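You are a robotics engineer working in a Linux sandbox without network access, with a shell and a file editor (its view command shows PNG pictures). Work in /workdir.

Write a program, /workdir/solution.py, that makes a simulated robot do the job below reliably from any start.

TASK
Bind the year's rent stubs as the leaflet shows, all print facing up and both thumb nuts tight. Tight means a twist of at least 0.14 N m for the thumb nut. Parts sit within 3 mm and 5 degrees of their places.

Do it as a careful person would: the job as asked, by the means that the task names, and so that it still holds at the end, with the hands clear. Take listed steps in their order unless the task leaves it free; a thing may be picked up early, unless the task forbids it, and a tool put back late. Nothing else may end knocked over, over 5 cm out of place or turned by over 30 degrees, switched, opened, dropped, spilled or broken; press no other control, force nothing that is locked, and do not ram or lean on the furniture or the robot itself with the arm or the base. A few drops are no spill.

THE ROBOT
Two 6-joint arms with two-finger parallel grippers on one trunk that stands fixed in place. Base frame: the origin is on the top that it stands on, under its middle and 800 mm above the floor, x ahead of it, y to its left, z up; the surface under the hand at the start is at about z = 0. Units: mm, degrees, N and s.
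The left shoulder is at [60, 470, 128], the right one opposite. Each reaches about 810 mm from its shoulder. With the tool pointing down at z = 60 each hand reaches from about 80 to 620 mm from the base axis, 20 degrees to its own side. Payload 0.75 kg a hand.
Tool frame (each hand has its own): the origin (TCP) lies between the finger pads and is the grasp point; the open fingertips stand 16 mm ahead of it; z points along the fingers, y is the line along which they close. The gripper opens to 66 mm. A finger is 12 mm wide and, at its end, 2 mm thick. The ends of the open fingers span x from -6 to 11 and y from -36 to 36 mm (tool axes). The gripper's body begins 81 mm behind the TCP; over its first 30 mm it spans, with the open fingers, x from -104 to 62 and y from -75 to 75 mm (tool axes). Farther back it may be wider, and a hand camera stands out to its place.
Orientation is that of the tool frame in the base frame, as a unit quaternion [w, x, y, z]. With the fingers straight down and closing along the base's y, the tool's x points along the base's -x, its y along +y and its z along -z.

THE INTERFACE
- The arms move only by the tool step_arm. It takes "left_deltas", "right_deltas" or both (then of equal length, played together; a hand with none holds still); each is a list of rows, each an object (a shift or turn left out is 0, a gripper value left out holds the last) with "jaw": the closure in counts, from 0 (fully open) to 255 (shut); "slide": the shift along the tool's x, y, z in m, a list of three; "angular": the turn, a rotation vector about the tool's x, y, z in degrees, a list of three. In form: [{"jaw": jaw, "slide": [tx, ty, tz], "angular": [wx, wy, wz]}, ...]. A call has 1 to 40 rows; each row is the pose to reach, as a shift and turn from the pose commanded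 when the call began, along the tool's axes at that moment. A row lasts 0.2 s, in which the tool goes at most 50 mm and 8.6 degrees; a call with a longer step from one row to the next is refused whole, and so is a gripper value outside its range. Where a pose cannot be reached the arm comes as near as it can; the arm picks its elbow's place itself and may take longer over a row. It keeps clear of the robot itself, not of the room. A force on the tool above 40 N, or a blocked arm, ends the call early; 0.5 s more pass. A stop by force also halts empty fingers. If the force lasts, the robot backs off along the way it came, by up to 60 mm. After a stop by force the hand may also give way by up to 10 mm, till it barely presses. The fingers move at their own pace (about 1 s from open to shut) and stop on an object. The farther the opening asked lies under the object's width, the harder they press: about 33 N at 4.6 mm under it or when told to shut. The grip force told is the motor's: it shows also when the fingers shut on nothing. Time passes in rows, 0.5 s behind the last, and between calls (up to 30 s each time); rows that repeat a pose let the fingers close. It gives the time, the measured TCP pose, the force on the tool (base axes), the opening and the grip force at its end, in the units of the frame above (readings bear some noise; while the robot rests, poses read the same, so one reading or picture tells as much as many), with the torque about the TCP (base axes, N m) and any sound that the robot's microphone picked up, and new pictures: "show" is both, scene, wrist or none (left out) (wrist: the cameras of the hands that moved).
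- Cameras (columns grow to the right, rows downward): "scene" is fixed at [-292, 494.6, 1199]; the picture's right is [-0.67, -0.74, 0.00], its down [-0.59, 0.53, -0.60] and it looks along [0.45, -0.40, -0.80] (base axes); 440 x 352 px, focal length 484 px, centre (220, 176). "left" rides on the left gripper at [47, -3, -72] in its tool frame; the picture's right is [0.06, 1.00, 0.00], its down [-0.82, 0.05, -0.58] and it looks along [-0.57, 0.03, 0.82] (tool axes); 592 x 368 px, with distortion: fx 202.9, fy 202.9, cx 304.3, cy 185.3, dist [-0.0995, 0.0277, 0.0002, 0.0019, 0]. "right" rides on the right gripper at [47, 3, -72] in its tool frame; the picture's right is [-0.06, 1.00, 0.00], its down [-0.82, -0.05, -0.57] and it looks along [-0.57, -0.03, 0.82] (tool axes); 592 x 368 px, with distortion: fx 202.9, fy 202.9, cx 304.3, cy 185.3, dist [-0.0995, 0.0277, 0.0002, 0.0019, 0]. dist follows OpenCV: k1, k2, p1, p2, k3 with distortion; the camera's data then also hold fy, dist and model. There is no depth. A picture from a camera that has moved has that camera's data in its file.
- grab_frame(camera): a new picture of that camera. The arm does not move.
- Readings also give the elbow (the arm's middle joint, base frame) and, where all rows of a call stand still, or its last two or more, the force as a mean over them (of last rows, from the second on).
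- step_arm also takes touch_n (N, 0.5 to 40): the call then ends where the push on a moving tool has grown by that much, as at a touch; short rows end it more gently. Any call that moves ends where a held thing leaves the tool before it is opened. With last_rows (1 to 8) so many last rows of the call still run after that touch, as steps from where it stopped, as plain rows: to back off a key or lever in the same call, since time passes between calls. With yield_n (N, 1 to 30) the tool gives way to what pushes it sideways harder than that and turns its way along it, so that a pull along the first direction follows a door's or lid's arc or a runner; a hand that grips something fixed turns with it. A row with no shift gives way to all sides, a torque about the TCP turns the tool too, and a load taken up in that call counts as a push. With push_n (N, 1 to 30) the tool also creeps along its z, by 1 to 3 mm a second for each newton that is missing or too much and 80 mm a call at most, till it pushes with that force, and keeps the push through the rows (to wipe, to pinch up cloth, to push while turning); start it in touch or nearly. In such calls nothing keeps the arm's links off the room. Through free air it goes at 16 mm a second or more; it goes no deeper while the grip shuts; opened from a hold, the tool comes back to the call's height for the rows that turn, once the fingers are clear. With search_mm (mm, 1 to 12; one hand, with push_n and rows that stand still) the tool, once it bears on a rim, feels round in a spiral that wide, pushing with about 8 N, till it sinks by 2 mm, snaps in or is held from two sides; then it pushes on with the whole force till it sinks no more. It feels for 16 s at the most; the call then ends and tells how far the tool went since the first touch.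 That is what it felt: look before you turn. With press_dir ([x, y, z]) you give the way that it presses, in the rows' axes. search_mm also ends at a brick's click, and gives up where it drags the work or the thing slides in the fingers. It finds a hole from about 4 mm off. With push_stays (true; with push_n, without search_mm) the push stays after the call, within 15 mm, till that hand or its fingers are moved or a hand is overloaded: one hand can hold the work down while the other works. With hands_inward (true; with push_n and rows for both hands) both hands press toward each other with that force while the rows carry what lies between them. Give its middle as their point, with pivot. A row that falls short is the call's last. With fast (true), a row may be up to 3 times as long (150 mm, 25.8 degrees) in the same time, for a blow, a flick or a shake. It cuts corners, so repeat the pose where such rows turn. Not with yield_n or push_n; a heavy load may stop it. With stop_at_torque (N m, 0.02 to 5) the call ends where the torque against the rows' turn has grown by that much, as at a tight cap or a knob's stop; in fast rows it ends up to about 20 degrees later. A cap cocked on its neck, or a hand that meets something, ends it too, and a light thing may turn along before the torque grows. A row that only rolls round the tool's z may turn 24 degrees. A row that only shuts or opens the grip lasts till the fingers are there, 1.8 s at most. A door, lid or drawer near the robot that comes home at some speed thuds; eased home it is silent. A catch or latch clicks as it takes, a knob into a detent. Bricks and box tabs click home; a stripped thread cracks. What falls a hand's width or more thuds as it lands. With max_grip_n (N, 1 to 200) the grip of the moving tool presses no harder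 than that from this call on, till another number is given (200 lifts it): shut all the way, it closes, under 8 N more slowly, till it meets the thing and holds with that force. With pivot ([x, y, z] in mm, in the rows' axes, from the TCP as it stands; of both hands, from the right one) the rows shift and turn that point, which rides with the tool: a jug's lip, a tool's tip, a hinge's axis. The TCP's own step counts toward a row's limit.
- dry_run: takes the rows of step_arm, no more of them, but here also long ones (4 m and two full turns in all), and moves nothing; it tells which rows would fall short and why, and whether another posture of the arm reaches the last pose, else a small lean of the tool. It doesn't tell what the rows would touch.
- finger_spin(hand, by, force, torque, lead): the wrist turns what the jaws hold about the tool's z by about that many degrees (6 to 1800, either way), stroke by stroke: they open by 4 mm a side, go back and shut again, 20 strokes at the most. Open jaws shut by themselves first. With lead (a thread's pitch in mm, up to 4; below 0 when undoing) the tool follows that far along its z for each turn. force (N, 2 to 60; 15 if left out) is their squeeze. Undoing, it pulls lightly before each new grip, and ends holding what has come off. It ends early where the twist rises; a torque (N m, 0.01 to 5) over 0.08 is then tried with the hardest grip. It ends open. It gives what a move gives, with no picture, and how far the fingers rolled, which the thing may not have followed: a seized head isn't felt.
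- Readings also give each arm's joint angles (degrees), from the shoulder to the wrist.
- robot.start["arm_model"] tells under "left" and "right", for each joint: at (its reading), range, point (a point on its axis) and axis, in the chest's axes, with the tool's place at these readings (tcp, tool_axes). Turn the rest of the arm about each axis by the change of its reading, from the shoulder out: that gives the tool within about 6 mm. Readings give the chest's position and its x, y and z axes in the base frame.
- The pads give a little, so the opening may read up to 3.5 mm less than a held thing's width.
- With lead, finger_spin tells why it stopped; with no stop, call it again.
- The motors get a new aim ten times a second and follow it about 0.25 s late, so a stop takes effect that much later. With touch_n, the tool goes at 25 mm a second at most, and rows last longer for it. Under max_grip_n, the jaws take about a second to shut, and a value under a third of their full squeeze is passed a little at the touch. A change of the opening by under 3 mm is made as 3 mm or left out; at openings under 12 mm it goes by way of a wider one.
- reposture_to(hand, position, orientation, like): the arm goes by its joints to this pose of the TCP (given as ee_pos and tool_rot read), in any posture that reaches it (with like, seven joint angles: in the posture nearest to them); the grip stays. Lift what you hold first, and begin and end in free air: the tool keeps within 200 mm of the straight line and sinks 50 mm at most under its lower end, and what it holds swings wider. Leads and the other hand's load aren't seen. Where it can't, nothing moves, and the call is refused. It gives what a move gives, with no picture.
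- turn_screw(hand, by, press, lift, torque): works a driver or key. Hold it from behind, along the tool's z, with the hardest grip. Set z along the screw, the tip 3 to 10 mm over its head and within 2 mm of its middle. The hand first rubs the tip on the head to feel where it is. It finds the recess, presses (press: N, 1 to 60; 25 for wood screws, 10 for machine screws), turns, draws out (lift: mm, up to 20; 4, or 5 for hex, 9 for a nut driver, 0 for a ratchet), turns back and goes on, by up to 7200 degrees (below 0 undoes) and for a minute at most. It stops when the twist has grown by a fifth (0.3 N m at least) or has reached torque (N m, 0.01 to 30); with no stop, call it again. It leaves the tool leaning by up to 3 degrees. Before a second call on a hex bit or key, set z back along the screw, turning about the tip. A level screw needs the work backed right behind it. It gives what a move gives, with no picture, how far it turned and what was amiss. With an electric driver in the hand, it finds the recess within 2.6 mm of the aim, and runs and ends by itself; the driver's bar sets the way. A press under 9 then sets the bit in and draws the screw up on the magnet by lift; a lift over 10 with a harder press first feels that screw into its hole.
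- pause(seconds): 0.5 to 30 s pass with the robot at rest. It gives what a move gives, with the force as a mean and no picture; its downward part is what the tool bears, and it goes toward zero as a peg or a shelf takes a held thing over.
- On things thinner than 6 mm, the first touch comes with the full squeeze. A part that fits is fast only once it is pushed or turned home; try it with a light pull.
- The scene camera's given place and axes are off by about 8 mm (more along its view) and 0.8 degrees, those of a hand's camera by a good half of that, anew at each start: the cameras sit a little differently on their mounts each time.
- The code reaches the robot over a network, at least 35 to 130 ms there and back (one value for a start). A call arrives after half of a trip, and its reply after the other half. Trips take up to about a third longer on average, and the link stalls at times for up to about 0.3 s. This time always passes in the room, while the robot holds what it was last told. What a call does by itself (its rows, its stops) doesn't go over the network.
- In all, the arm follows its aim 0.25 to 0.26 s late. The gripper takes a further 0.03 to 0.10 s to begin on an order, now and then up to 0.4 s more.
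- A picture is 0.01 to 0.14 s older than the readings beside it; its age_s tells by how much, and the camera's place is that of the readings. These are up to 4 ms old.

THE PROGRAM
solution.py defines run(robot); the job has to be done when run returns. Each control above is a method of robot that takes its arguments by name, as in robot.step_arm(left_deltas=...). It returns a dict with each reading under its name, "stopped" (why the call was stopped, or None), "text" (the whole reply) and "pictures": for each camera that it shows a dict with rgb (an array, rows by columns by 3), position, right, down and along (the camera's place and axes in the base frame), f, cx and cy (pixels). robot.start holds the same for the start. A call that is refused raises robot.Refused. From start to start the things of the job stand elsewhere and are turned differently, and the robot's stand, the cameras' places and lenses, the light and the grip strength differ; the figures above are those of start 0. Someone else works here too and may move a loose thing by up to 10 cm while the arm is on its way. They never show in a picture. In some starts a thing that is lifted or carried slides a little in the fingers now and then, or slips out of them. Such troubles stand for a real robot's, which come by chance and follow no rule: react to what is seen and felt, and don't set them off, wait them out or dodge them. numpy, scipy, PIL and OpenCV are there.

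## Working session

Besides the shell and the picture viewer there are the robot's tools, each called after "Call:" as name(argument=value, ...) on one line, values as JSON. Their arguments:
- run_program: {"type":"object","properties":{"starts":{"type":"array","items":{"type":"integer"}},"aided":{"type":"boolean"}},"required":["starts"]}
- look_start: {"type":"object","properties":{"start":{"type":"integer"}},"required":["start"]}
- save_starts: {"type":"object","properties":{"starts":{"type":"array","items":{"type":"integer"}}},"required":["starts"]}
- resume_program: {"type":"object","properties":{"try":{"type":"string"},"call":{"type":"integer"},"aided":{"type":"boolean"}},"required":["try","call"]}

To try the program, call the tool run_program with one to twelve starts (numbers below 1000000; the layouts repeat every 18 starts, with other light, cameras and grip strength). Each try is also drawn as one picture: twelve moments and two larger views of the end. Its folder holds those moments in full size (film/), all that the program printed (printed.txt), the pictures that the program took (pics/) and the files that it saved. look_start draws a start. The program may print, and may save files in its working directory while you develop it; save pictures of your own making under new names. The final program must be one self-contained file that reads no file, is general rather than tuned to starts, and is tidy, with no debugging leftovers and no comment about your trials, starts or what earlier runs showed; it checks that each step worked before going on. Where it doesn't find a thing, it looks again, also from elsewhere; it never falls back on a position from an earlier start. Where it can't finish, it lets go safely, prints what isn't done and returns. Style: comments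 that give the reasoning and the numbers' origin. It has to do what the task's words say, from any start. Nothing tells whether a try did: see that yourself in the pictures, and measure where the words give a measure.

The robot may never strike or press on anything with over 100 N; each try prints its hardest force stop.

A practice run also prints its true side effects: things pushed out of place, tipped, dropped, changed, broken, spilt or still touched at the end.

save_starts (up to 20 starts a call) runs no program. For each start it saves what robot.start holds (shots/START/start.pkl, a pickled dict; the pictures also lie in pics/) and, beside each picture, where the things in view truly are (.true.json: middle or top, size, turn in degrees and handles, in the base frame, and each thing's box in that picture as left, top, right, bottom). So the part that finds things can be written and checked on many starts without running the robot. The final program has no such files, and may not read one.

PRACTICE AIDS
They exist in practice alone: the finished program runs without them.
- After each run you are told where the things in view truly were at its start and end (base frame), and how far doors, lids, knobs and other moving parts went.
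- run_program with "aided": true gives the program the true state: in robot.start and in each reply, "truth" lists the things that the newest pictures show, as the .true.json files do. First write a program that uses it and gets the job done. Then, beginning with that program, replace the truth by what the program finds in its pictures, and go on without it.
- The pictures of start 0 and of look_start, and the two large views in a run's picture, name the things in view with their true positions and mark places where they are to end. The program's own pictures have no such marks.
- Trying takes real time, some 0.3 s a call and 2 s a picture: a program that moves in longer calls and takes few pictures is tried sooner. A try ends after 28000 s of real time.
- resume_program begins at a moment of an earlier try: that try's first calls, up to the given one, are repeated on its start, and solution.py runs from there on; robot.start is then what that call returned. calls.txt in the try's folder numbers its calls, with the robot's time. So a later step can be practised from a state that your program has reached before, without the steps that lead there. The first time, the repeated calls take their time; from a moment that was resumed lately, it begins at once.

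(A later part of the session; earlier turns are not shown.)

```bash
cd /workdir && sed -n 1,330p src/e_job.py
```

```text
# ------------------------------------------------------------------ the job

BINDER_X = 205.0        # where both arms reach the posts with ease
TIP_HEIGHT = 11.5       # fingertips in a grasp: midway between a board and the cards on its rails
LEAN = 50.0             # leaning so far, the gripper's rail passes under the riser's top
STROKE = 330.0          # of the wrist on a nut, within its range of 350
TIGHT = 0.18            # N m: the 0.14 asked for, and three times what the mean of two readings errs by
STIFFNESS = 0.0016      # N m by which a nut's twist grows, at most, for each degree on the stack

# Points on the bulky parts of a hand, in the tool frame: the rail that the fingers run on, the
# housing opposite the camera, and the wrist.
HAND = np.array([(x, y, z) for x in (-21, 21) for y in np.linspace(-75, 75, 7) for z in (-79, -89, -99)]
                + [(x, y, z) for x in (-104, -70, -30, 30) for y in (-30, 30) for z in range(-96, -200, -12)])


class Job:
    def __init__(self, robot):
        self.arms = []
        self.arms += [Arm(robot, name, self.arms) for name in ("left", "right")]
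        self.back = Thing("binder back", MAROON, (150, 68, 6), 6.0, 0)
        self.parts = leaflet_order()
        self.bar, *self.nuts = self.parts[-3:]
        self.stack = [self.back]
        self.riser = []         # its solids
        self.vacated = []       # (size, pose) of the parts that have been taken
        self.corrections = {}   # to the binder's pose as each lookout shows it
        self.twists = {nut: [] for nut in self.nuts}        # as read while turning each

    @property
    def height(self):
        """Of the stack, without the nuts."""
        return sum(part.size[2] for part in self.stack if not part.round)

    @property
    def face(self):
        """The binder as it looks from above: the uppermost sheet, and the bar on it if that is there."""
        sheet = [part for part in self.stack if part.seat == (0, 0)][-1]
        bar = [np.add(self.bar.outline, (0, 0, POST_Y, POST_Y))] * (self.bar in self.stack)
        return replace(sheet, size=(*sheet.size[:2], min(self.height, 34)), side=0, top=self.height,
                       labels=(*sheet.labels, *bar),
                       pose=nudged(self.back.pose, (0, 0, self.height - self.back.top)))

    def look(self, arm):
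        view = arm.look()
        if arm.held:
            view.solids.append(arm.held.solid(view.tool @ arm.grip, 1.5))
        return view

    def park(self, arm):
        arm.travel(level(220, 300 * arm.side, 180, -90 * arm.side) @ DOWN)

    # ---- finding out where everything is

    def sight(self, view, things):
        """Sightings of the things' corners; a thing seen for the first time gets its pose."""
        sightings = []
        for thing in things:
            if thing.pose is None and thing.side != -view.arm.side:
                guess, match = view.search(thing, (300, 260 * thing.side, thing.top), 190, thing.yaws)
            elif thing.pose is not None and view.sees(carry(thing.pose, thing.corners())).sum() >= 3:
                guess, match = view.search(thing, thing.pose[:3, 3], 60, yaw_of(thing.pose) + np.arange(-16, 17, 4))
            else:
                continue
            if match < (0.7 if thing.pose is None else 0.55):
                continue
            frame, share = view.fit(thing, guess, (5, 5, 8, 3, 3, 4))
            points = thing.corners()[view.sees(carry(frame, thing.corners()))]
            if share > 0.6 and len(points) >= 3:
                sightings.append((view, thing, points, view.pixels(carry(frame, points))))
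                if thing.pose is None:
                    thing.pose = guess
        return sightings

    def survey(self):
        """Looks at the parts from many sides, which shows where they lie and how the arms err."""
        marks = [self.back] + self.parts[:-3]
        views, ahead = [], []
        for arm in self.arms:
            arm.travel(level(260, 260 * arm.side, 260, 0) @ DOWN, opening=OPENING)
        for arm in self.arms:
            s = arm.side

            def visit(x, y, z, yaw, tilt=(0, 0, 0)):
                arm.move(nudged(level(x, y, z, yaw) @ DOWN, turn=tilt))
                views.append(arm.look())
                self.sight(views[-1], [thing for thing in marks if thing.pose is None])
            visit(210, 190 * s, 250, 0)
            visit(335, 200 * s, 250, 0)
            visit(330, 110 * s, 290, 0, (0, -42, 0))
            ahead.append(views[-1])
            x, y = np.mean([t.pose[:2, 3] for t in marks if t.side == s and t.pose is not None], axis=0)
            visit(x - 10, y + 50 * s, 170, 0, (25 * s, 0, 0))
            visit(x - 10, y - 50 * s, 170, 0, (-25 * s, 0, 0))
            visit(x - 30, y - 50 * s, 170, 80 * s)
            visit(x - 60, y, 90, 0)
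            visit(x - 30, y + 50 * s, 150, -90 * s)
            visit(x - 50, y - 20 * s, 130, -90 * s, (40 * s, 0, 0))
            visit(220, 20 * s, 170, -90 * s)
            self.park(arm)
        for _ in range(2):
            calibrate(self.arms, [one for view in views for one in self.sight(view, marks)])
        self.find_riser(ahead)

    def find_riser(self, views):
        """The riser's top overhangs the desk just where a hand's rail is in a grasp."""
        foot = LeafletFoot("leaflet", GREY, (420, 8, 0), 135.0, 0)
        for view in views:
            view.place()
        at, match = max((view.search(foot, (500, 30, foot.top), 120, np.arange(-112, -65, 1.5)) for view in views),
                        key=lambda found: found[1])
        if match < 0.4:
            raise Stuck("the riser with the leaflet wasn't found")
        # The riser is 500 wide and its planks 12 thick; it begins 32 before the leaflet. 5 mm are added.
        self.riser = [box(at, (-255, -37, -15), (255, 190, 5))]
        self.riser += [box(at, (x - 11, -37, -135), (x + 11, 190, 0)) for x in (-244, 244)]

    def clear(self, tool, lift=60):
        """Whether a hand stays off the riser at this pose, and on its way straight up from it."""
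        points = np.concatenate([carry(tool, HAND) + (0, 0, z) for z in np.arange(0, lift + 1, 10)])
        return not any((points @ solid[:, :3].T + solid[:, 3] < 0).all(1).any() for solid in self.riser)

    def find(self, arm, thing):
        """Seeks a thing from high above: where it was last seen, then from other places."""
        spots = [(x, y * arm.side) for x, y in ((210, 200), (320, 200), (250, 40), (260, 340), (140, 160))]
        if thing.pose is not None:
            aside = (30, 190 * arm.side) if arm.held else (-20, 0)      # what is held hides what is below
            spots.insert(0, (thing.pose[:2, 3] + aside).clip((150, -400), (330, 400)))
        for x, y in spots:
            above = level(x, y, 220, 0) @ DOWN
            if arm.room(above) < 0:
                continue
            arm.travel(above, opening=None if arm.held else OPENING)
            view = self.look(arm)
            if thing.side:
                view.solids.append(box(self.back.pose, (-75, -34, -5), (75, 34, POST_LENGTH + 10)))
            guess, match = view.search(thing, (x + 20, y, thing.top), 200, thing.yaws)
            if match > (0.4 if thing.labels else 0.55) and view.likeness(thing, guess) > 0.5:
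                thing.pose = guess
                return
        raise Stuck(f"the {thing.name} wasn't found")

    def spot(self, view, thing):
        """Measures a loose thing anew, if it shows near where it was."""
        yaws = thing.yaws[abs(wrapped(2 * (thing.yaws - yaw_of(thing.pose)))) < (181 if thing.round else 30)]
        # It lies as it was laid out or, after a fall, askew on the desk, on the board or on other parts.
        ways = [(thing.top, 0.3)] + [(ground + thing.size[2], 6) for ground in (0, BOARD_TOP, 19) if not thing.round]
        found, best = thing.pose, 0.4
        for top, tilt in ways:
            guess, match = view.search(thing, (*thing.pose[:2, 3], top), 16 if thing.round else 40, yaws)
            if match > 0.45:
                frame, share = view.fit(thing, guess, (3, 3, 0.05 if thing.round else 3, tilt, tilt, 3),
                                        WIDE if tilt > 1 else NEAR)
                if share > best + 0.1:
                    found, best = frame, share
            if best > 0.8:
                break
        thing.pose = found
        return best > 0.5

    # ---- the binder back

    def working_place(self):
        """Midway between the boards, lying as the parts do."""
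        edges, yaws = [], []
        for side in (1, -1):
            parts = [part for part in self.parts if part.side == side and part.pose is not None]
            yaws.append(np.median([yaw_of(part.pose) % 180 - 180 for part in parts]))
            along = level(0, 0, 0, yaws[-1])[:3, 0]
            end = side * max((side * carry(part.pose, part.corners()) @ along).max() for part in parts)
            edges.append((end - BINDER_X * along[0]) / along[1])
        return level(BINDER_X, np.clip(np.mean(edges), -45, 45), self.back.top, np.mean(yaws))

    def inspect_back(self, arm):
        """Measures the bare back and tells from its posts which way round it lies."""
        back = self.back
        for _ in range(3):
            x, y = back.pose[:2, 3]
            arm.travel(level(min(x - 15, 300), y, 170, 0) @ DOWN, opening=OPENING)
            view = self.look(arm)
            if self.spot(view, back):
                back.pose = max((level(*back.pose[:2, 3], back.top, yaw_of(back.pose) + turn) for turn in (0, 180)),
                                key=lambda frame: sum(view.tip(tip, 3)[1] for tip in carry(frame, TIPS)))
                return
            self.find(arm, back)
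        raise Stuck("the binder back couldn't be measured")

    def bring_back(self):
        """Carries the back by a post to where both arms can work on it."""
        back, place = self.back, self.working_place()
        if back.pose is None:
            self.find(self.arms[0], back)
        arm = self.arms[int(back.pose[1, 3] < 0)]
        for _ in range(6):
            self.inspect_back(arm)
            way = gap(back.pose, place)
            if norm(way[:2]) < 20 and abs(way[5]) < 12:
                return self.park(arm)
            plans = []
            for turn in (way[5], way[5] / 2):
                route = [level(*(back.pose[:2, 3] + share * way[:2]), 0, yaw_of(back.pose) + share * turn)
                         for share in np.linspace(0, 1, 6)]
                for x in (-POST_X, POST_X):
                    for yaw in range(0, 360, 30):
                        tools = [frame @ level(x, POST_Y, 38, yaw) @ DOWN for frame in route]
                        if all(self.clear(tool) for tool in tools):
                            plans.append((min(arm.room(tool) for tool in tools), tools, route[-1]))
                # Poses 36 degrees apart at most: 20 to spare at each means the roll never meets its end.
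                plans = [plan for plan in plans if plan[0] > 20]
                if plans:
                    break
            else:
                raise Stuck("the binder back is out of reach")
            _, tools, end = max(plans, key=lambda plan: plan[0])
            arm.travel(tools[0], opening=40)
            arm.settle(tools[0], 2, 2)
            arm.shut(40)
            if 2 < arm.width < 7:
                arm.move(*[nudged(tool, (0, 0, 14)) for tool in tools], tools[-1], pace=22)
                back.pose = nudged(end, (0, 0, back.top))
            arm.open(40)
        raise Stuck("the binder back couldn't be brought within reach of both hands")

    # ---- taking a thing

    def grasps(self, arm, thing, lean=0, along=0):
        """The free tool poses with the fingertips on either side of a thing, the best first.

        The best puts the camera at the end that will point to the arm's own side on the binder.
        """
        depth = TIP_HEIGHT - thing.top + 3 * abs(np.sin(np.radians(lean)))
        grasps = [thing.pose @ level(along, 0, depth, yaw + 90 - 90 * arm.side) @ DOWN @ pose(turn=(0, lean, 0))
                  @ pose((0, 0, -FINGERTIP)) for yaw in (0, 180)]
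        return [grasp for grasp in grasps if arm.room(grasp) > 3 and self.clear(grasp, 10 if lean or along else 60)]

    def pinch(self, arm, thing, grasp):
        """Lowers the open fingers round the thing and shuts them; the opening tells if they have it."""
        arm.open(thing.size[1] + 10)
        if not arm.move(nudged(grasp, (0, 0, 14)), grasp, pace=15) or gap(grasp, arm.tool)[2] > 5.5:
            return False                               # a finger stands on something
        arm.settle(grasp, 2, 1.5, tries=3)
        arm.shut(12 if thing.size[2] < 3 else 20)      # cards are squeezed no more than they need
        if not arm.has(thing):
            arm.open()
        return arm.has(thing)

    def shift(self, arm, thing, grasp, way):
        """Lays a thing a little way off without turning it."""
        if self.pinch(arm, thing, grasp):
            arm.move(nudged(grasp, (0, 0, 6)), nudged(grasp, way + (0, 0, 6)), nudged(grasp, way), pace=12)
            arm.open()
            thing.pose, grasp = nudged(thing.pose, way), nudged(grasp, way)
        return grasp

    def draw_out(self, arm, thing):
        """Fetches a thing from beside the riser with a leaning hand and lays it where its like has lain."""
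        def leaning():
            inward = [grasp for grasp in self.grasps(arm, thing, LEAN) if arm.side * grasp[1, 2] > 0]
            if not inward:
                raise Stuck(f"the {thing.name} is out of reach")
            return inward[0]
        grasp = leaning()
        others = [part.pose[:3, 3] for part in self.parts if part not in self.stack and part.pose is not None]
        ways = [frame[:3, 3] - thing.pose[:3, 3] for size, frame in self.vacated
                if size == thing.size and min(norm(frame[:3, 3] - other) for other in others) > 65]
        # Failing that, 12 mm nearer: a card still lies well on its 40 mm rails.
        way = min((way for way in ways if way[0] < -50), key=norm, default=np.array([-12, 0, 0])) * (1, 1, 0)
        over = np.array([0, 0, thing.top - TIP_HEIGHT + 5])
        front = nudged(grasp, over + (-80, way[1], 0))
        arm.travel(nudged(front, (0, 0, 12)), opening=OPENING)
        arm.settle(front, 3, 1.5)
        arm.move(nudged(grasp, over), pace=15)
        if self.spot(self.look(arm), thing):
            grasp = self.shift(arm, thing, leaning(), way)
        else:
            thing.pose = None
        arm.move(nudged(grasp, over), front, pace=15)

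    def push_along(self, arm, thing, view):
        """Pushes a thing lengthwise with shut fingers, so that one end stands out beyond its neighbour."""
        def hindrance(place):
            x, y = place
            return 3 * view.clutter(thing, x, y, 14, 10) + view.clutter(thing, -1.2 * x, 0, 40, thing.size[1] + 26)
        behind, aside = thing.size[0] / 2 + 13, thing.size[1] / 4
        for x, y in sorted(((x, y) for y in (0, -aside, aside) for x in (-behind, behind)), key=hindrance):
            for grasp in self.grasps(arm, thing, along=x)[:1]:
                start, way = nudged(grasp, y * thing.pose[:3, 1]), -42 * np.sign(x) * thing.pose[:3, 0] * (1, 1, 0)
                arm.travel(nudged(start, (0, 0, 20)), opening=0)
                arm.settle(nudged(start, (0, 0, 18)), 1.5, 3)
                arm.move(start, nudged(start, way), nudged(start, 0.9 * way + (0, 0, 25)), pace=8)
                thing.pose = nudged(thing.pose, 0.8 * way)
                return

    def make_room(self, arm, thing, view):
        """Gets a thing clear of a neighbour that leaves no room for a finger. False if there is no need."""
        def crowded(along):
            return np.array([view.clutter(thing, along, side * (thing.size[1] / 2 + 9.5), 28, 9) > 0.12
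                             for side in (-1, 1)])
        sides = crowded(0)
        if not sides.any() or thing.pose[2, 3] > 24:        # so high, it lies on top of its neighbours
            return False
        for along in (-38, 38, -50, 50):
            grasps = [grasp for lean in (0, -10, 10, -20, 20) for grasp in self.grasps(arm, thing, lean, along)]
            if grasps and not crowded(along).any():
                way = (along, 0, 0) if sides.all() else (0, 11 if sides[0] else -11, 0)
                self.shift(arm, thing, grasps[0], thing.pose[:3, :3] @ way * (1, 1, 0))
                return True
        self.push_along(arm, thing, view)
        return True

    def take(self, arm, thing):
        """Picks a thing up from wherever it lies now."""
        shifts = 0
        for _ in range(12):
            if thing.pose is None:
                self.find(arm, thing)
            grasps = self.grasps(arm, thing)
            if not grasps:
                self.draw_out(arm, thing)
                continue
            # From 45 mm up and a little toward the camera the whole thing shows.
            arm.travel(grasps[0] @ pose((8, 0, -45)), opening=OPENING)
            view = arm.look()
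            if not self.spot(view, thing):
                self.find(arm, thing)
                continue
            aimed, grasps = grasps[0], self.grasps(arm, thing)
            if not grasps or norm(gap(aimed, grasps[0])) > 12:
                continue
            if thing.size[1] > 30 and shifts < 4 and self.make_room(arm, thing, view):
```

```bash
cd /workdir && sed -n 330,600p src/e_job.py; cat dev/dbg.py dev/x1.py dev/res.py dev/ed.py dev/sum.py dev/t.sh; cat dev/rp.py
```

```text
            if thing.size[1] > 30 and shifts < 4 and self.make_room(arm, thing, view):
                shifts += 1
            elif self.pinch(arm, thing, grasps[0]):
                self.vacated.append((thing.size, thing.pose))
                arm.held, arm.grip = thing, inv(arm.tool) @ thing.pose
                arm.grip[1, 3] = 0                          # the fingers centre it
                arm.move(nudged(grasps[0], (0, 0, 30)), pace=15)
                self.regard(arm)
                return
        raise Stuck(f"the {thing.name} couldn't be picked up")

    def regard(self, arm):
        """Measures how the thing sits in the fingers, where it may have slid, and gives the view."""
        view, spread = arm.look(), (3, 3, 0.05, 1, 1, 1) if arm.held.round else (3, 1, 2, 2, 4, 2)
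        # A wide search would rather take the edge of a like colour behind, so a narrow one vies with it.
        frame, share = max((view.fit(arm.held, view.tool @ arm.grip, spread, reaches) for reaches in ((3, 2), WIDE)),
                           key=lambda fit: fit[1])
        if share > 0.4:
            arm.grip = inv(view.tool) @ frame
        view.solids.append(arm.held.solid(view.tool @ arm.grip, 1.5))
        return view

    def put_back(self, arm):
        """Lays what the fingers hold where it was taken from."""
        grasp = arm.held.pose @ inv(arm.grip)
        arm.travel(nudged(grasp, (0, 0, 25)))
        arm.move(nudged(grasp, (0, 0, 2)), pace=8)
        arm.open()

    # ---- putting it over the posts

    def find_binder(self, arm):
        face, before = self.face, yaw_of(self.back.pose)
        self.find(arm, face)
        self.back.pose = level(*face.pose[:2, 3], self.back.top, before + wrapped(2 * (yaw_of(face.pose) - before)) / 2)

    def by_bar(self, view):
        """The binder's pose by the clamp bar, against which the tips don't stand out; None if it doesn't show."""
        face = self.face
        guess, match = view.search(face, face.pose[:3, 3], 36, yaw_of(face.pose) + np.arange(-30, 31, 3))
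        view.solids += [nut.solid(guess @ pose((*nut.seat, 16)), 5) for nut in self.nuts if nut in self.stack]
        frame, share = view.fit(self.bar, guess @ pose((0, POST_Y, 0)), (4, 4, 0.05, 0.1, 0.1, 3), (10, 5, 2))
        if match > 0.25 and share > 0.4:
            return frame @ pose((0, -POST_Y, self.back.top - self.height))

    def overhead(self, end):
        """The tool above the binder, with its camera over the post at that end."""
        return self.back.pose @ level(0, POST_Y, POST_LENGTH + 40, 90 + 90 * end) @ DOWN

    def over_tips(self, arm, height):
        """The tool when the held part's holes are so far above the posts' tips."""
        return self.back.pose @ pose((*arm.held.seat, POST_LENGTH + arm.held.size[2] + height)) @ inv(arm.grip)

    def lookout(self, arm, end):
        """The tool swung aside about the post under its camera: then no part that it holds hides a tip."""
        swung = self.back.pose @ level(end * POST_X, POST_Y, POST_LENGTH + 38, end * 58)
        return swung @ level(-52 * end, -54, 0, 90 + 90 * end) @ DOWN

    def sight_in(self, arm, end):
        """Learns how far the lookout misplaces the posts, by seeing them from where the hand threads."""
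        for _ in range(3):
            arm.travel(self.back.pose @ level(0, 0, POST_LENGTH + 26, 90 + 90 * end) @ DOWN, opening=OPENING)
            view = self.look(arm)
            if self.stack == [self.back]:
                frame, share = view.fit(self.back, self.back.pose, (4, 4, 3, 0.1, 0.1, 3))
                if share > 0.7:
                    arm.faults[FOOT[2]] += self.back.top - frame[2, 3]
                    view.place()
            true = view.posts(self.back.pose, 7)
            if true is not None:
                self.back.pose = true
                arm.move(self.lookout(arm, end))
                seeming = self.look(arm).posts(true, 5)
                if seeming is not None:
                    self.corrections[arm.name, end] = inv(seeming) @ true
                    return
            self.find_binder(arm)
        raise Stuck("the posts weren't found")

    def engage(self, arm):
        """Lowers the holes onto the tips in two short steps, since a miss pushes the part out of the grip."""
        arm.move(self.over_tips(arm, 14), self.over_tips(arm, 5), pace=20)
        arm.settle(self.over_tips(arm, 4), 0.9, 2)
        for depth in (4, 8):
            arm.move(self.over_tips(arm, -depth), pace=2)
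            view = self.regard(arm)
            sunk = POST_LENGTH - carry(inv(self.back.pose) @ view.tool @ arm.grip, arm.held.holes)[:, 2].max()
            tr('SUNK', arm.held.name, round(sunk, 1))
            if sunk > 4:
                return True
            if sunk < 0.7:
                break
        arm.move(self.over_tips(arm, 8), pace=4)
        return False

    def thread(self, arm, part):
        """Puts the held part over the posts and onto the stack. False if the holes won't find the tips."""
        end = np.sign(arm.grip[0, 0])
        key = (arm.name, part.name if part.round else end)
        # Hole and chamfer allow 1.7 mm; after two misses the tries go round that far from the aim.
        for x, y in ((0, 0), (0, 0), (1, 0), (-1, 0), (0, 1), (0, -1), (1, 1), (-1, -1), (1, -1), (-1, 1)):
            arm.travel(self.overhead(end) if part.round else self.lookout(arm, end))
            view = self.regard(arm)
            frame = self.by_bar(view) if part.round else view.posts(self.back.pose, 9)
            if frame is None:
                self.find_binder(arm)
                continue
            correction = self.corrections.get(key, np.eye(4)) @ pose((1.2 * x, 1.2 * y, 0))
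            self.back.pose = frame @ correction
            if self.engage(arm):
                self.corrections[key] = correction
                if not part.round:
                    # Where the fingertips stand out below a card, it is let go just before they touch.
                    below = max(0, FINGERTIP - arm.grip[2, 3] - part.size[2])
                    arm.move(self.over_tips(arm, self.height - self.back.top - POST_LENGTH + below + 1.5), pace=6)
                arm.open()
                arm.move(arm.rise(TRAVEL_HEIGHT), pace=20)
                return True
        return False

    def in_place(self, arm, part):
        """Whether a part shows, print up, where it belongs; from the other end too, in case it glares."""
        under = POST_LENGTH - NUT_SLIDE if part.round else self.height - self.back.top
        seat = self.back.pose @ pose((*part.seat, under + part.size[2]))
        for end in (-arm.side, arm.side):
            arm.travel(self.overhead(end), opening=OPENING)
            view = arm.look()
            like = max(view.likeness(part, seat @ pose((x, y, 0))) for x in range(-4, 5, 2) for y in range(-4, 5, 2))
            tr('INPLACE', part.name, round(like, 2))
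            if like > 0.75:
                part.pose = seat
                return True
        return False

    def add(self, part):
        arm = self.arms[int(part.side < 0)]
        for _ in range(6):
            try:
                self.take(arm, part)
                if self.thread(arm, part):
                    part.pose = self.face.pose
                else:
                    self.put_back(arm)
            except Dropped:
                part.pose = arm.tool @ arm.grip
                arm.open()
            # What slips out right over the posts may well end up on them.
            if norm(gap(part.pose, self.back.pose)[:2]) < 50 and self.in_place(arm, part):
                self.stack.append(part)
                return self.park(arm)
            self.find(arm, part)
        raise Stuck(f"the {part.name} wouldn't go over the posts")

    # ---- the nuts

    def locate(self, arm):
        """Measures the closed binder anew with that arm's camera."""
        for _ in range(3):
            arm.travel(self.overhead(-arm.side), opening=OPENING)
            frame = self.by_bar(arm.look())
            if frame is not None:
                self.back.pose = frame
                return
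            self.find_binder(arm)
        raise Stuck("the clamp bar wasn't found on the binder")

    def approach(self, arm, nut):
        self.locate(arm)
        nut.pose = self.back.pose @ pose((*nut.seat, nut.pose[2, 3] - self.back.top))
        arm.move(nudged(arm.tool, (*gap(arm.tool, nut.pose)[:2], 0)), opening=40)

    def grip_nut(self, arm, nut):
        """Winds the wrist back above a nut and shuts the fingers hard on its upper two thirds."""
        above = nudged(arm.tool, (0, 0, nut.pose[2, 3] + FINGERTIP + 5 - arm.tool[2, 3]))
        arm.roll(arm.joints_for(above, arm.q), -STROKE / 2)
        frame, share = arm.look().fit(nut, nut.pose, (3, 3, 0.05, 0.1, 0.1, 0.1), WIDE)
        if share > 0.4:
            nut.pose = frame
        arm.settle(level(*nut.pose[:3, 3] + (0, 0, 7), yaw_of(arm.tool @ DOWN)) @ DOWN, 1.2, 1.5, tries=3)
        arm.held, arm.grip = nut, inv(arm.tool) @ nut.pose
        arm.shut(200)

    def stroke(self, arm, nut, twists):
        """Turns a nut as far as the wrist goes, and adds to twists what it took. True once it is tight.

        The strain eases within a second of each step, so a reading tells a little less than it was.
        """
        self.grip_nut(arm, nut)
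        centre, wrist, tight = arm.q, -STROKE / 2, False
        while wrist < STROKE / 2 - 20 and not tight:
            wrist = min(wrist + np.clip((TIGHT - max(twists[-3:])) / STIFFNESS, 20, STROKE / 3), STROKE / 2)
            arm.roll(centre, wrist)
            if len(arm.idle) < 12:      # for five strokes the nut runs free: only the wrist's friction shows
                arm.idle.append(arm.twist)
            twists.append(arm.twist - min(np.mean(arm.idle), 0.15))
            tight = sum(sorted(twists[1:])[-2:]) > 2 * TIGHT
        top = nut.pose[2, 3] - PITCH * (wrist + STROKE / 2) / 360
        nut.pose = level(*arm.tool[:2, 3], max(top, self.height + nut.size[2] - 0.5), 0)
        arm.open(40)
        return tight

    def hold_down(self, arm):
        """Presses shut fingers on the back's ledge, leaning out over its corner, away from the other hand."""
        end = -arm.side
        for _ in range(3):
            self.locate(arm)
            touch = self.back.pose @ pose((68 * end, 22, 2.5), (-25, 25 * end, 0)) @ level(0, 0, FINGERTIP, 90) @ DOWN
            near, away = touch @ pose((0, 0, -6)), touch @ pose((0, 0, -120))
            arm.travel(away, opening=0)
            arm.move(near, pace=20)
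            arm.settle(near, 1.5, 2)
            arm.move(touch, nudged(touch, (0, 0, -6)), pace=3)     # the arm springs by about 2 N a mm
            if arm.push > 6 and abs(gap(touch, arm.tool)[2]) < 4:
                return near, away
            arm.move(near, away, pace=20)
        raise Stuck("the binder couldn't be held down")

    def tighten(self, nut, expected):
        """Screws a nut tight while the other hand keeps the binder from turning along.

        expected is the twist that it may have already.
        """
        arm, helper = self.arms if nut.seat[0] < 0 else self.arms[::-1]
        twists, tight = [expected], False
        for _ in range(4):
            way_out = self.hold_down(helper)
            try:
                self.approach(arm, nut)
                tight = any(self.stroke(arm, nut, twists) for _ in range(10))       # the thread asks for seven
            except Dropped:
                arm.open(40)
            finally:
                self.park(arm)
                helper.move(*way_out, pace=20)
                self.park(helper)
            if tight:
                return
        raise Stuck(f"the {nut.name} doesn't come tight")

    def work(self):
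        self.survey()
        self.bring_back()
        for arm in self.arms:
            self.sight_in(arm, -arm.side)
            self.park(arm)
        for part in self.parts:
            self.add(part)
        for nut in self.nuts:
            self.tighten(nut, 0)
        self.tighten(self.nuts[0], TIGHT)       # the second nut squeezes the stack, which eases the first

    def give_up(self):
        """Lays down what is held and takes the hands clear."""
        for arm in self.arms:
            with suppress(Dropped):
                if arm.held:
                    self.put_back(arm)
            arm.open(max(arm.width, 40))
            self.park(arm)


def run(robot):
    job = Job(robot)
    try:
        job.work()
        print("The stubs are bound and both thumb nuts are tight.")
    except (Stuck, robot.Refused) as reason:
        left = [part.name for part in job.parts if part not in job.stack]
        print(f"Stopped: {reason}. Not done: {', '.join(left + ['tightening the thumb nuts'])}.")
        job.give_up()


# ======================= development only =======================
import pickle, time, traceback, sys, os, glob
np.set_printoptions(precision=2, suppress=True, linewidth=200)
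cv2.setNumThreads(1)
LOG = []; VIEWS = []; STATES = {}; NOW = [0.0]; JOB = []
TR = open('trace.txt', 'w')
def tr(*a): print('%4d %6.1f' % (len(LOG) - 1, NOW[0]), *a, file=TR, flush=True)
def p6(T): return np.r_[T[:3, 3], turn_of(T)]
def _pack(rep):
    rep = dict(rep)
    rep['pictures'] = {k: dict(v, rgb=None) for k, v in (rep.get('pictures') or {}).items()}
    return rep
class Spy:
    def __init__(s, robot):
        NOW[0] = robot.start['time_s']; s.r = robot; s.start = robot.start; s.Refused = robot.Refused; LOG.append(('start', {}, _pack(robot.start)))
    def __getattr__(s, name):
        def f(**kw):
            rep = getattr(s.r, name)(**kw); LOG.append((name, kw, _pack(rep))); NOW[0] = rep.get('time_s', NOW[0])
            if name != 'grab_frame':
                extra = [l for l in rep['text'].split('\n') if l.strip() and not l.startswith(('left_', 'right_', 'chest', 'time')) and 'allow a turn' not in l and 'stops so far' not in l]
                if extra or rep['stopped']: tr('TEXT', name, ' | '.join(extra))
            return rep
        return f
def _wrap(cls, name, after, before=None):
    old = getattr(cls, name)
    def new(self, *a, **k):
        if before: before(self, *a, **k)
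        out = old(self, *a, **k); after(out, self, *a, **k); return out
    setattr(cls, name, new)
def _view(out, v, arm, shot):
    v.rec = dict(n=len(VIEWS), call=len(LOG) - 1, arm=arm.name, q=v.q, width=v.width, faults=arm.faults.copy(), ops=[], by=sys._getframe(3).f_code.co_name + '<' + sys._getframe(4).f_code.co_name,
                 held=arm.held and arm.held.name, grip=None if arm.grip is None else arm.grip.copy(), stack=len(JOB[0].stack), back=JOB[0].back.pose,
                 shot=dict(shot, rgb=None))
    os.makedirs('v', exist_ok=True); cv2.imwrite('v/%03d.png' % len(VIEWS), v.rgb[..., ::-1]); VIEWS.append(v.rec)
_wrap(View, '__init__', _view)
def _op(kind):
    def f(out, v, *a, **k):
        args = [x.name if isinstance(x, Thing) else x for x in a]
        v.rec['ops'].append((kind, args, k, out, v.solids[2:]))
        if sys._getframe(2).f_code.co_name == 'sight' or kind == 'fit' and len(v.rec['ops']) == 2 and v.rec['ops'][0][0] == 'fit' and norm(gap(v.rec['ops'][0][3][0], out[0])) < .5: return
        if kind == 'search': tr('v%d search' % v.rec['n'], args[0], p6(out[0])[[0, 1, 5]], 'match %.2f' % out[1])
        elif kind == 'fit': tr('v%d fit' % v.rec['n'], args[0], 'z %.1f' % out[0][2, 3], 'd', p6(inv(a[1]) @ out[0]), 'share %.2f' % out[1])
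        else: tr('v%d' % v.rec['n'], kind, None if out is None else p6(inv(a[0]) @ out)[[0, 1, 5]], np.round([v.tip(t, a[1])[1] for t in carry(a[0], TIPS)], 2))
    return f
_wrap(View, 'clutter', lambda out, v, t, *a: out > .05 and tr('   clutter', a, round(out, 2)))
for _n in ('search', 'fit', 'posts', 'bores'):
    if hasattr(View, _n): _wrap(View, _n, _op(_n))
def _move(out, arm, *t, **k):
    tr('   move', arm.name[0], t[-1][:3, 3].round(0), 'err', gap(t[-1], arm.tool), 'F', LOG[-1][2].get(arm.name + '_force'), 'w', arm.width, '' if out else 'STOPPED')
    LOG[-1][2]['dbg'] = dict(arm=arm.name, want=arm.joints_for(t[-1], arm.q), q=arm.q, aim=arm.aim, lead=arm.lead.copy())
_wrap(Arm, 'move', _move)
_wrap(Arm, 'shut', lambda out, arm, f: tr('   shut', arm.width))
_wrap(Arm, 'roll', lambda out, arm, q, a: tr('   roll %.0f -> %.1f twist %.2f push %.1f w %.1f' % (a, arm.q[5], arm.twist, arm.push, arm.width), arm.tool[:3, 3], '' if out else 'STOPPED'))
_wrap(Job, 'stroke', lambda out, job, arm, nut, tw: tr('STROKE', out, np.array(tw[-6:]), 'fric %.3f' % np.mean(arm.idle)))
def _stage(name):
    def before(job, *a, **k):
        tr('==', name, [getattr(x, 'name', x) for x in a if not isinstance(x, (np.ndarray, View))])
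        if name in ('add', 'bring_back', 'run_down', 'tighten'):
            robots = [arm.robot for arm in job.arms]
            STATES[NOW[0]] = (name, len(LOG) - 1, pickle.dumps(([{k: v for k, v in arm.__dict__.items() if k not in ('robot', 'held', 'pair')} for arm in job.arms],
                [t.pose for t in [job.back] + job.parts], len(job.stack), {k: v for k, v in job.__dict__.items() if k not in ('arms', 'back', 'parts', 'stack', 'bar', 'nuts') and not callable(v)})))
    _wrap(Job, name, lambda *a, **k: None, before)
for _n in ('survey', 'bring_back', 'add', 'take', 'draw_out', 'thread', 'find', 'tighten', 'hold_down', 'push_along', 'shift', 'put_back', 'give_up'):
    if hasattr(Job, _n): _stage(_n)
_wrap(Job, '__init__', lambda out, job, r: None, lambda job, r: JOB.append(job))
_print = print
def print(*a, **k):
    _print(*a, **k)
    if 'file' not in k: tr('PRINT', *a)
def _restore(job, robot):
    """on resume: finds the earlier run by its robot time and loads the job's state"""
    t = robot.start['time_s']
    for key, (name, call, blob, start) in RESUME.items():
        if abs(key[0] - t) < 3 and np.allclose(key[1], robot.start['left_ee_pos'] + robot.start['right_ee_pos'], atol=3): break
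    else: raise SystemError('no state for %s' % t)
    arms, poses, n, rest = pickle.loads(blob)
    for arm, d in zip(job.arms, arms): arm.balance = np.ones(3); arm.__dict__.update(d); arm.read(robot.start)
    for th, p in zip([job.back] + job.parts, poses): th.pose = p
    job.stack = ([job.back] + job.parts)[:n]; job.__dict__.update(rest)
    job.survey = lambda: None
    if name != 'bring_back': job.bring_back = lambda: None
    if job.corrections: job.sight_in = lambda *a: None
    if name == 'fasten':
        for a in job.arms: a.aim_known = False; a.lead = LEAD.copy()
    add = job.add; job.add = lambda part: part in job.stack or add(part)
_run = run
def run(robot):
    spy = Spy(robot)
    if robot.start['time_s'] > 1:
        spy.start = min(RESUME.items(), key=lambda kv: abs(kv[0][0] - robot.start['time_s']))[1][3]; LOG[0] = ('start', {}, spy.start)
        _wrap(Job, '__init__', lambda out, job, r: _restore(job, robot))
    try:
        _run(spy)
    finally:
        pickle.dump((LOG, VIEWS, STATES), open('log.pkl', 'wb')); print('cpu %.0f' % time.process_time())
def _x(job):
    arm, t = job.arms[1], job.parts[1]
    job.take(arm, t)
    place = level(125, -120, 1.6, -90)
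    def lay():
        g = place @ inv(arm.grip); g = nudged(g, (0, 0, max(0, 17 - g[2, 3])))
        arm.travel(nudged(g, (0, 0, 20))); arm.move(g, pace=8); arm.open(); t.pose = place
    lay()
    for depth, force, lean in ((1, 12, 0), (4, 12, 0), (8, 12, 0), (4, 25, 0), (3, 12, 15), (3, 12, -15), (3, 12, 35), (3, 12, -35)):
        arm.move(arm.rise(60)); g = job.grasps(arm, t)[0]; arm.move(g @ pose((8, 0, -45)), opening=OPENING)
        if not job.spot(arm.look(), t): print('lost'); break
        g = level(*t.pose[:2, 3], 0, yaw_of(g @ DOWN)) @ DOWN @ pose(turn=(0, lean, 0)) @ pose((0, 0, -FINGERTIP))
        g = nudged(g, (0, 0, 6 * abs(np.sin(np.radians(lean)))))
        arm.open(62); arm.move(nudged(g, (0, 0, 8))); arm.settle(nudged(g, (0, 0, 5)), 1.5, 1.5); arm.move(nudged(g, (0, 0, -depth)), pace=3)
        z, f = gap(g, arm.tool)[2], arm.push
        arm.shut(force); w = arm.width; arm.move(nudged(g, (0, 0, 30)), pace=6)
        print(depth, force, lean, 'z %.1f F %.1f w %.1f -> %.1f' % (z, f, w, arm.width))
        if arm.has(t): arm.look(); arm.move(nudged(g, (0, 0, 3)), pace=6)
        arm.open(); arm.move(arm.rise(80)); arm.reset_aim()
Job.work = _x
# res.py RUN[:stagecount] ... -> dev/resume.py with the states; prints the call numbers
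import sys,pickle,base64,zlib; sys.path.insert(0,'/workdir/dev')
out={}
for a in sys.argv[1:]:
    run,k=a.split(':'); L,V,S=pickle.load(open(f'/workdir/runs/{run}/log.pkl','rb'))
    t,(name,call,blob)=list(S.items())[int(k)]; rep=L[call][2]
    out[(t,tuple(rep['left_ee_pos']+rep['right_ee_pos']))]=(name,call,blob,L[0][2]); print(run,name,'call',call,'t',t)
open('/workdir/dev/resume.py','w').write('import base64,zlib\nRESUME=pickle.loads(zlib.decompress(base64.b64decode(%r)))\n'%base64.b64encode(zlib.compress(pickle.dumps(out))))
def sub(path, old, new):
    s=open('/workdir/'+path).read()
    assert s.count(old)==1,(s.count(old),old[:60])
    open('/workdir/'+path,'w').write(s.replace(old,new))
def between(path, a, b, new):
    """replaces from a up to (not including) b; b None = end"""
    s=open('/workdir/'+path).read()
    assert s.count(a)==1,(s.count(a),a)
    i=s.index(a); j=len(s) if b is None else s.index(b,i+1)
    open('/workdir/'+path,'w').write(s[:i]+new+s[j:])
A,B,C,D,E='src/a_head.py','src/b_things.py','src/c_arm.py','src/d_vision.py','src/e_job.py'
import sys,re,glob
for f in sorted(glob.glob('/workdir/runs/%s*/trace.txt'%sys.argv[1])):
    out=[]
    for l in open(f):
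        n=l.split()[0]
        if '== add' in l: w=re.findall(r"'(.*)'",l)[0].split(); out.append('\n ' * 0+' |'+w[0][:2]+w[-1][:2]+'@'+n)
        elif 'SUNK' in l:
            s=float(l.split()[-1]); out.append('x' if s<.7 else '.' if s<=4 else '+')
        elif 'left the tool' in l: out.append(' DROP@'+n)
        elif 'TEXT' in l: out.append(' T@'+n)
        elif 'INPLACE' in l and float(l.split()[-1])<.88: out.append(' ip'+l.split()[-1])
        elif 'STROKE' in l: out.append('S' if 'True' in l else 's')
        elif '==' in l and not re.search('== (take|thread|survey|hold_down)',l): out.append(' '+l.split()[3][:5]+('@'+n if 'tigh' in l else ''))
        elif 'PRINT' in l and 'cpu' not in l: out.append(' >>'+l[18:60].strip())
    print(f.split('/')[3],''.join(out))
#!/bin/bash
# t.sh RUN from to [grep -v pattern]: trace lines, compact
awk -v a=$2 -v b=$3 '$1>=a && $1<=b {$2=""; print}' /workdir/runs/$1/trace.txt | grep -Ev "${4:-ZZZ}" | sed -E 's/([0-9]\.[0-9])[0-9]+([] ])/\1\2/g; s/\. / /g; s/\[ /[/g; s/ \]/]/g; s/\.\]/]/g' | cut -c1-150
import sys,pickle,time; sys.path.insert(0,'/workdir/dev')
import numpy as np, cv2
import sol
from sol import *
np.set_printoptions(precision=2, suppress=True, linewidth=200)
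def p6(T): return np.r_[T[:3, 3], turn_of(T)]
class Run:
    """R=Run('012_start0'); R.view(n) rebuilds a View (v.rec has ops: (kind,args,kw,out,solids)); R.thing(name)"""
    def __init__(s,run):
        s.name=run; s.dir=f'/workdir/runs/{run}'; s.L,s.V,s.S=pickle.load(open(s.dir+'/log.pkl','rb')); s.start=s.L[0][2]
        s.job=Job(s)
    def thing(s,name):
        if name=='leaflet': return LeafletFoot("leaflet", GREY, (420, 8, 0), 135.0, 0)
        if 'nut' in name: return s.job.nuts[0]
        return [t for t in [s.job.back]+s.job.parts if t.name==name][0]
    def view(s,n,solids=False):
        r=s.V[n]; arm=[a for a in s.job.arms if a.name==r['arm']][0]
        arm.q,arm.width=r['q'],r['width']; arm.balance=np.ones(3); arm.faults=r['faults'] if r['faults'].any() else [x for x in s.V if x['arm']==r['arm']][-1]['faults']
        v=View(arm,dict(r['shot'],rgb=cv2.imread(s.dir+'/v/%03d.png'%n)[...,::-1])); v.rec=r
        if solids and r['ops']: v.solids+=r['ops'][-1][4]
        return v
def px(u,sc): return tuple(((np.array(u)+.5)*sc-.5).round().astype(int).tolist())
def overlay(view,items=None,sc=2,reach=2):
    im=cv2.resize(view.rgb,None,fx=sc,fy=sc,interpolation=cv2.INTER_CUBIC)
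    for thing,frame in items:
        if thing is None:
            for u in view.pixels(carry(frame,TIPS)): cv2.drawMarker(im,px(u,sc),(0,255,0),cv2.MARKER_CROSS,5)
            continue
        pts,found,_=view.trace(thing,frame,reach)
        for u,f in zip(view.pixels(carry(frame,pts)),found):
            cv2.circle(im,px(u,sc),int(sc>1),(0,255,255),-1)
            if np.isfinite(f[0]): cv2.circle(im,px(f,sc),int(sc>1),(255,0,0),-1)
    return im
def shown(R,n,sc=1):
    v=R.view(n); it=[]
    for kind,a,k,out,_ in v.rec['ops']:
        if kind=='posts': it.append((None,a[0] if out is None else out[0] if isinstance(out,tuple) else out))
        elif kind!='search' or len(v.rec['ops'])==1: it.append((R.thing(a[0]),out[0]))
    im=overlay(v,it,sc); cv2.putText(im,f"{R.name} v{n} {v.rec['by']}",(3,im.shape[0]-5),0,.4,(0,255,0)); return im
def grid(ims,cols,out='/tmp/m.png'):
    H=max(i.shape[0] for i in ims); W=max(i.shape[1] for i in ims)
    m=np.zeros((H*((len(ims)+cols-1)//cols),W*cols,3),np.uint8)
    for k,i in enumerate(ims): m[k//cols*H:k//cols*H+i.shape[0],k%cols*W:k%cols*W+i.shape[1]]=i
    cv2.imwrite(out,m[...,::-1])
PAL=np.array([(150,120,80),(255,255,255),(255,130,180),(110,0,30),(255,255,0),(255,130,0),(0,200,0),(0,80,255)],np.uint8)
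if __name__=='__main__':   # rp.py run cols scale n n n
    R=Run(sys.argv[1]); grid([shown(R,int(n),float(sys.argv[3])) for n in sys.argv[4:]],int(sys.argv[2]))
def tipcrops(v,G,reach,sc=6,h=22):
    ims=[]
    for t in carry(G,TIPS):
        p,c=v.tip(t,reach); u=v.pixels(t); o=np.round(u).astype(int)-h
        im=cv2.getRectSubPix(v.rgb,(2*h+1,2*h+1),tuple((o+h).astype(float))); im=cv2.resize(im,None,fx=sc,fy=sc,interpolation=cv2.INTER_CUBIC)
        cv2.drawMarker(im,px(u-o,sc),(0,255,255),cv2.MARKER_CROSS,5)
        a=np.radians(np.arange(0,360,15)); pts=np.concatenate([p+np.c_[r*np.cos(a),r*np.sin(a),0*a-d] for r,d in ((1.5,0),(2.5,1),(2.5,14))])
        cv2.polylines(im,[cv2.convexHull(np.array([px(q-o,sc) for q in v.pixels(pts)]))],True,(0,255,0),1)
        cv2.putText(im,'v%d %.2f'%(v.rec['n'],c),(2,12),0,.45,(255,255,0)); ims.append(im)
    return ims
def both(run,n,box=(0,368,120,470)):
    v=Run(run).view(n); a,b,c,d=box
    return [v.rgb[a:b,c:d],PAL[classify(v.rgb.astype(np.float32),v.light)][a:b,c:d]]
```

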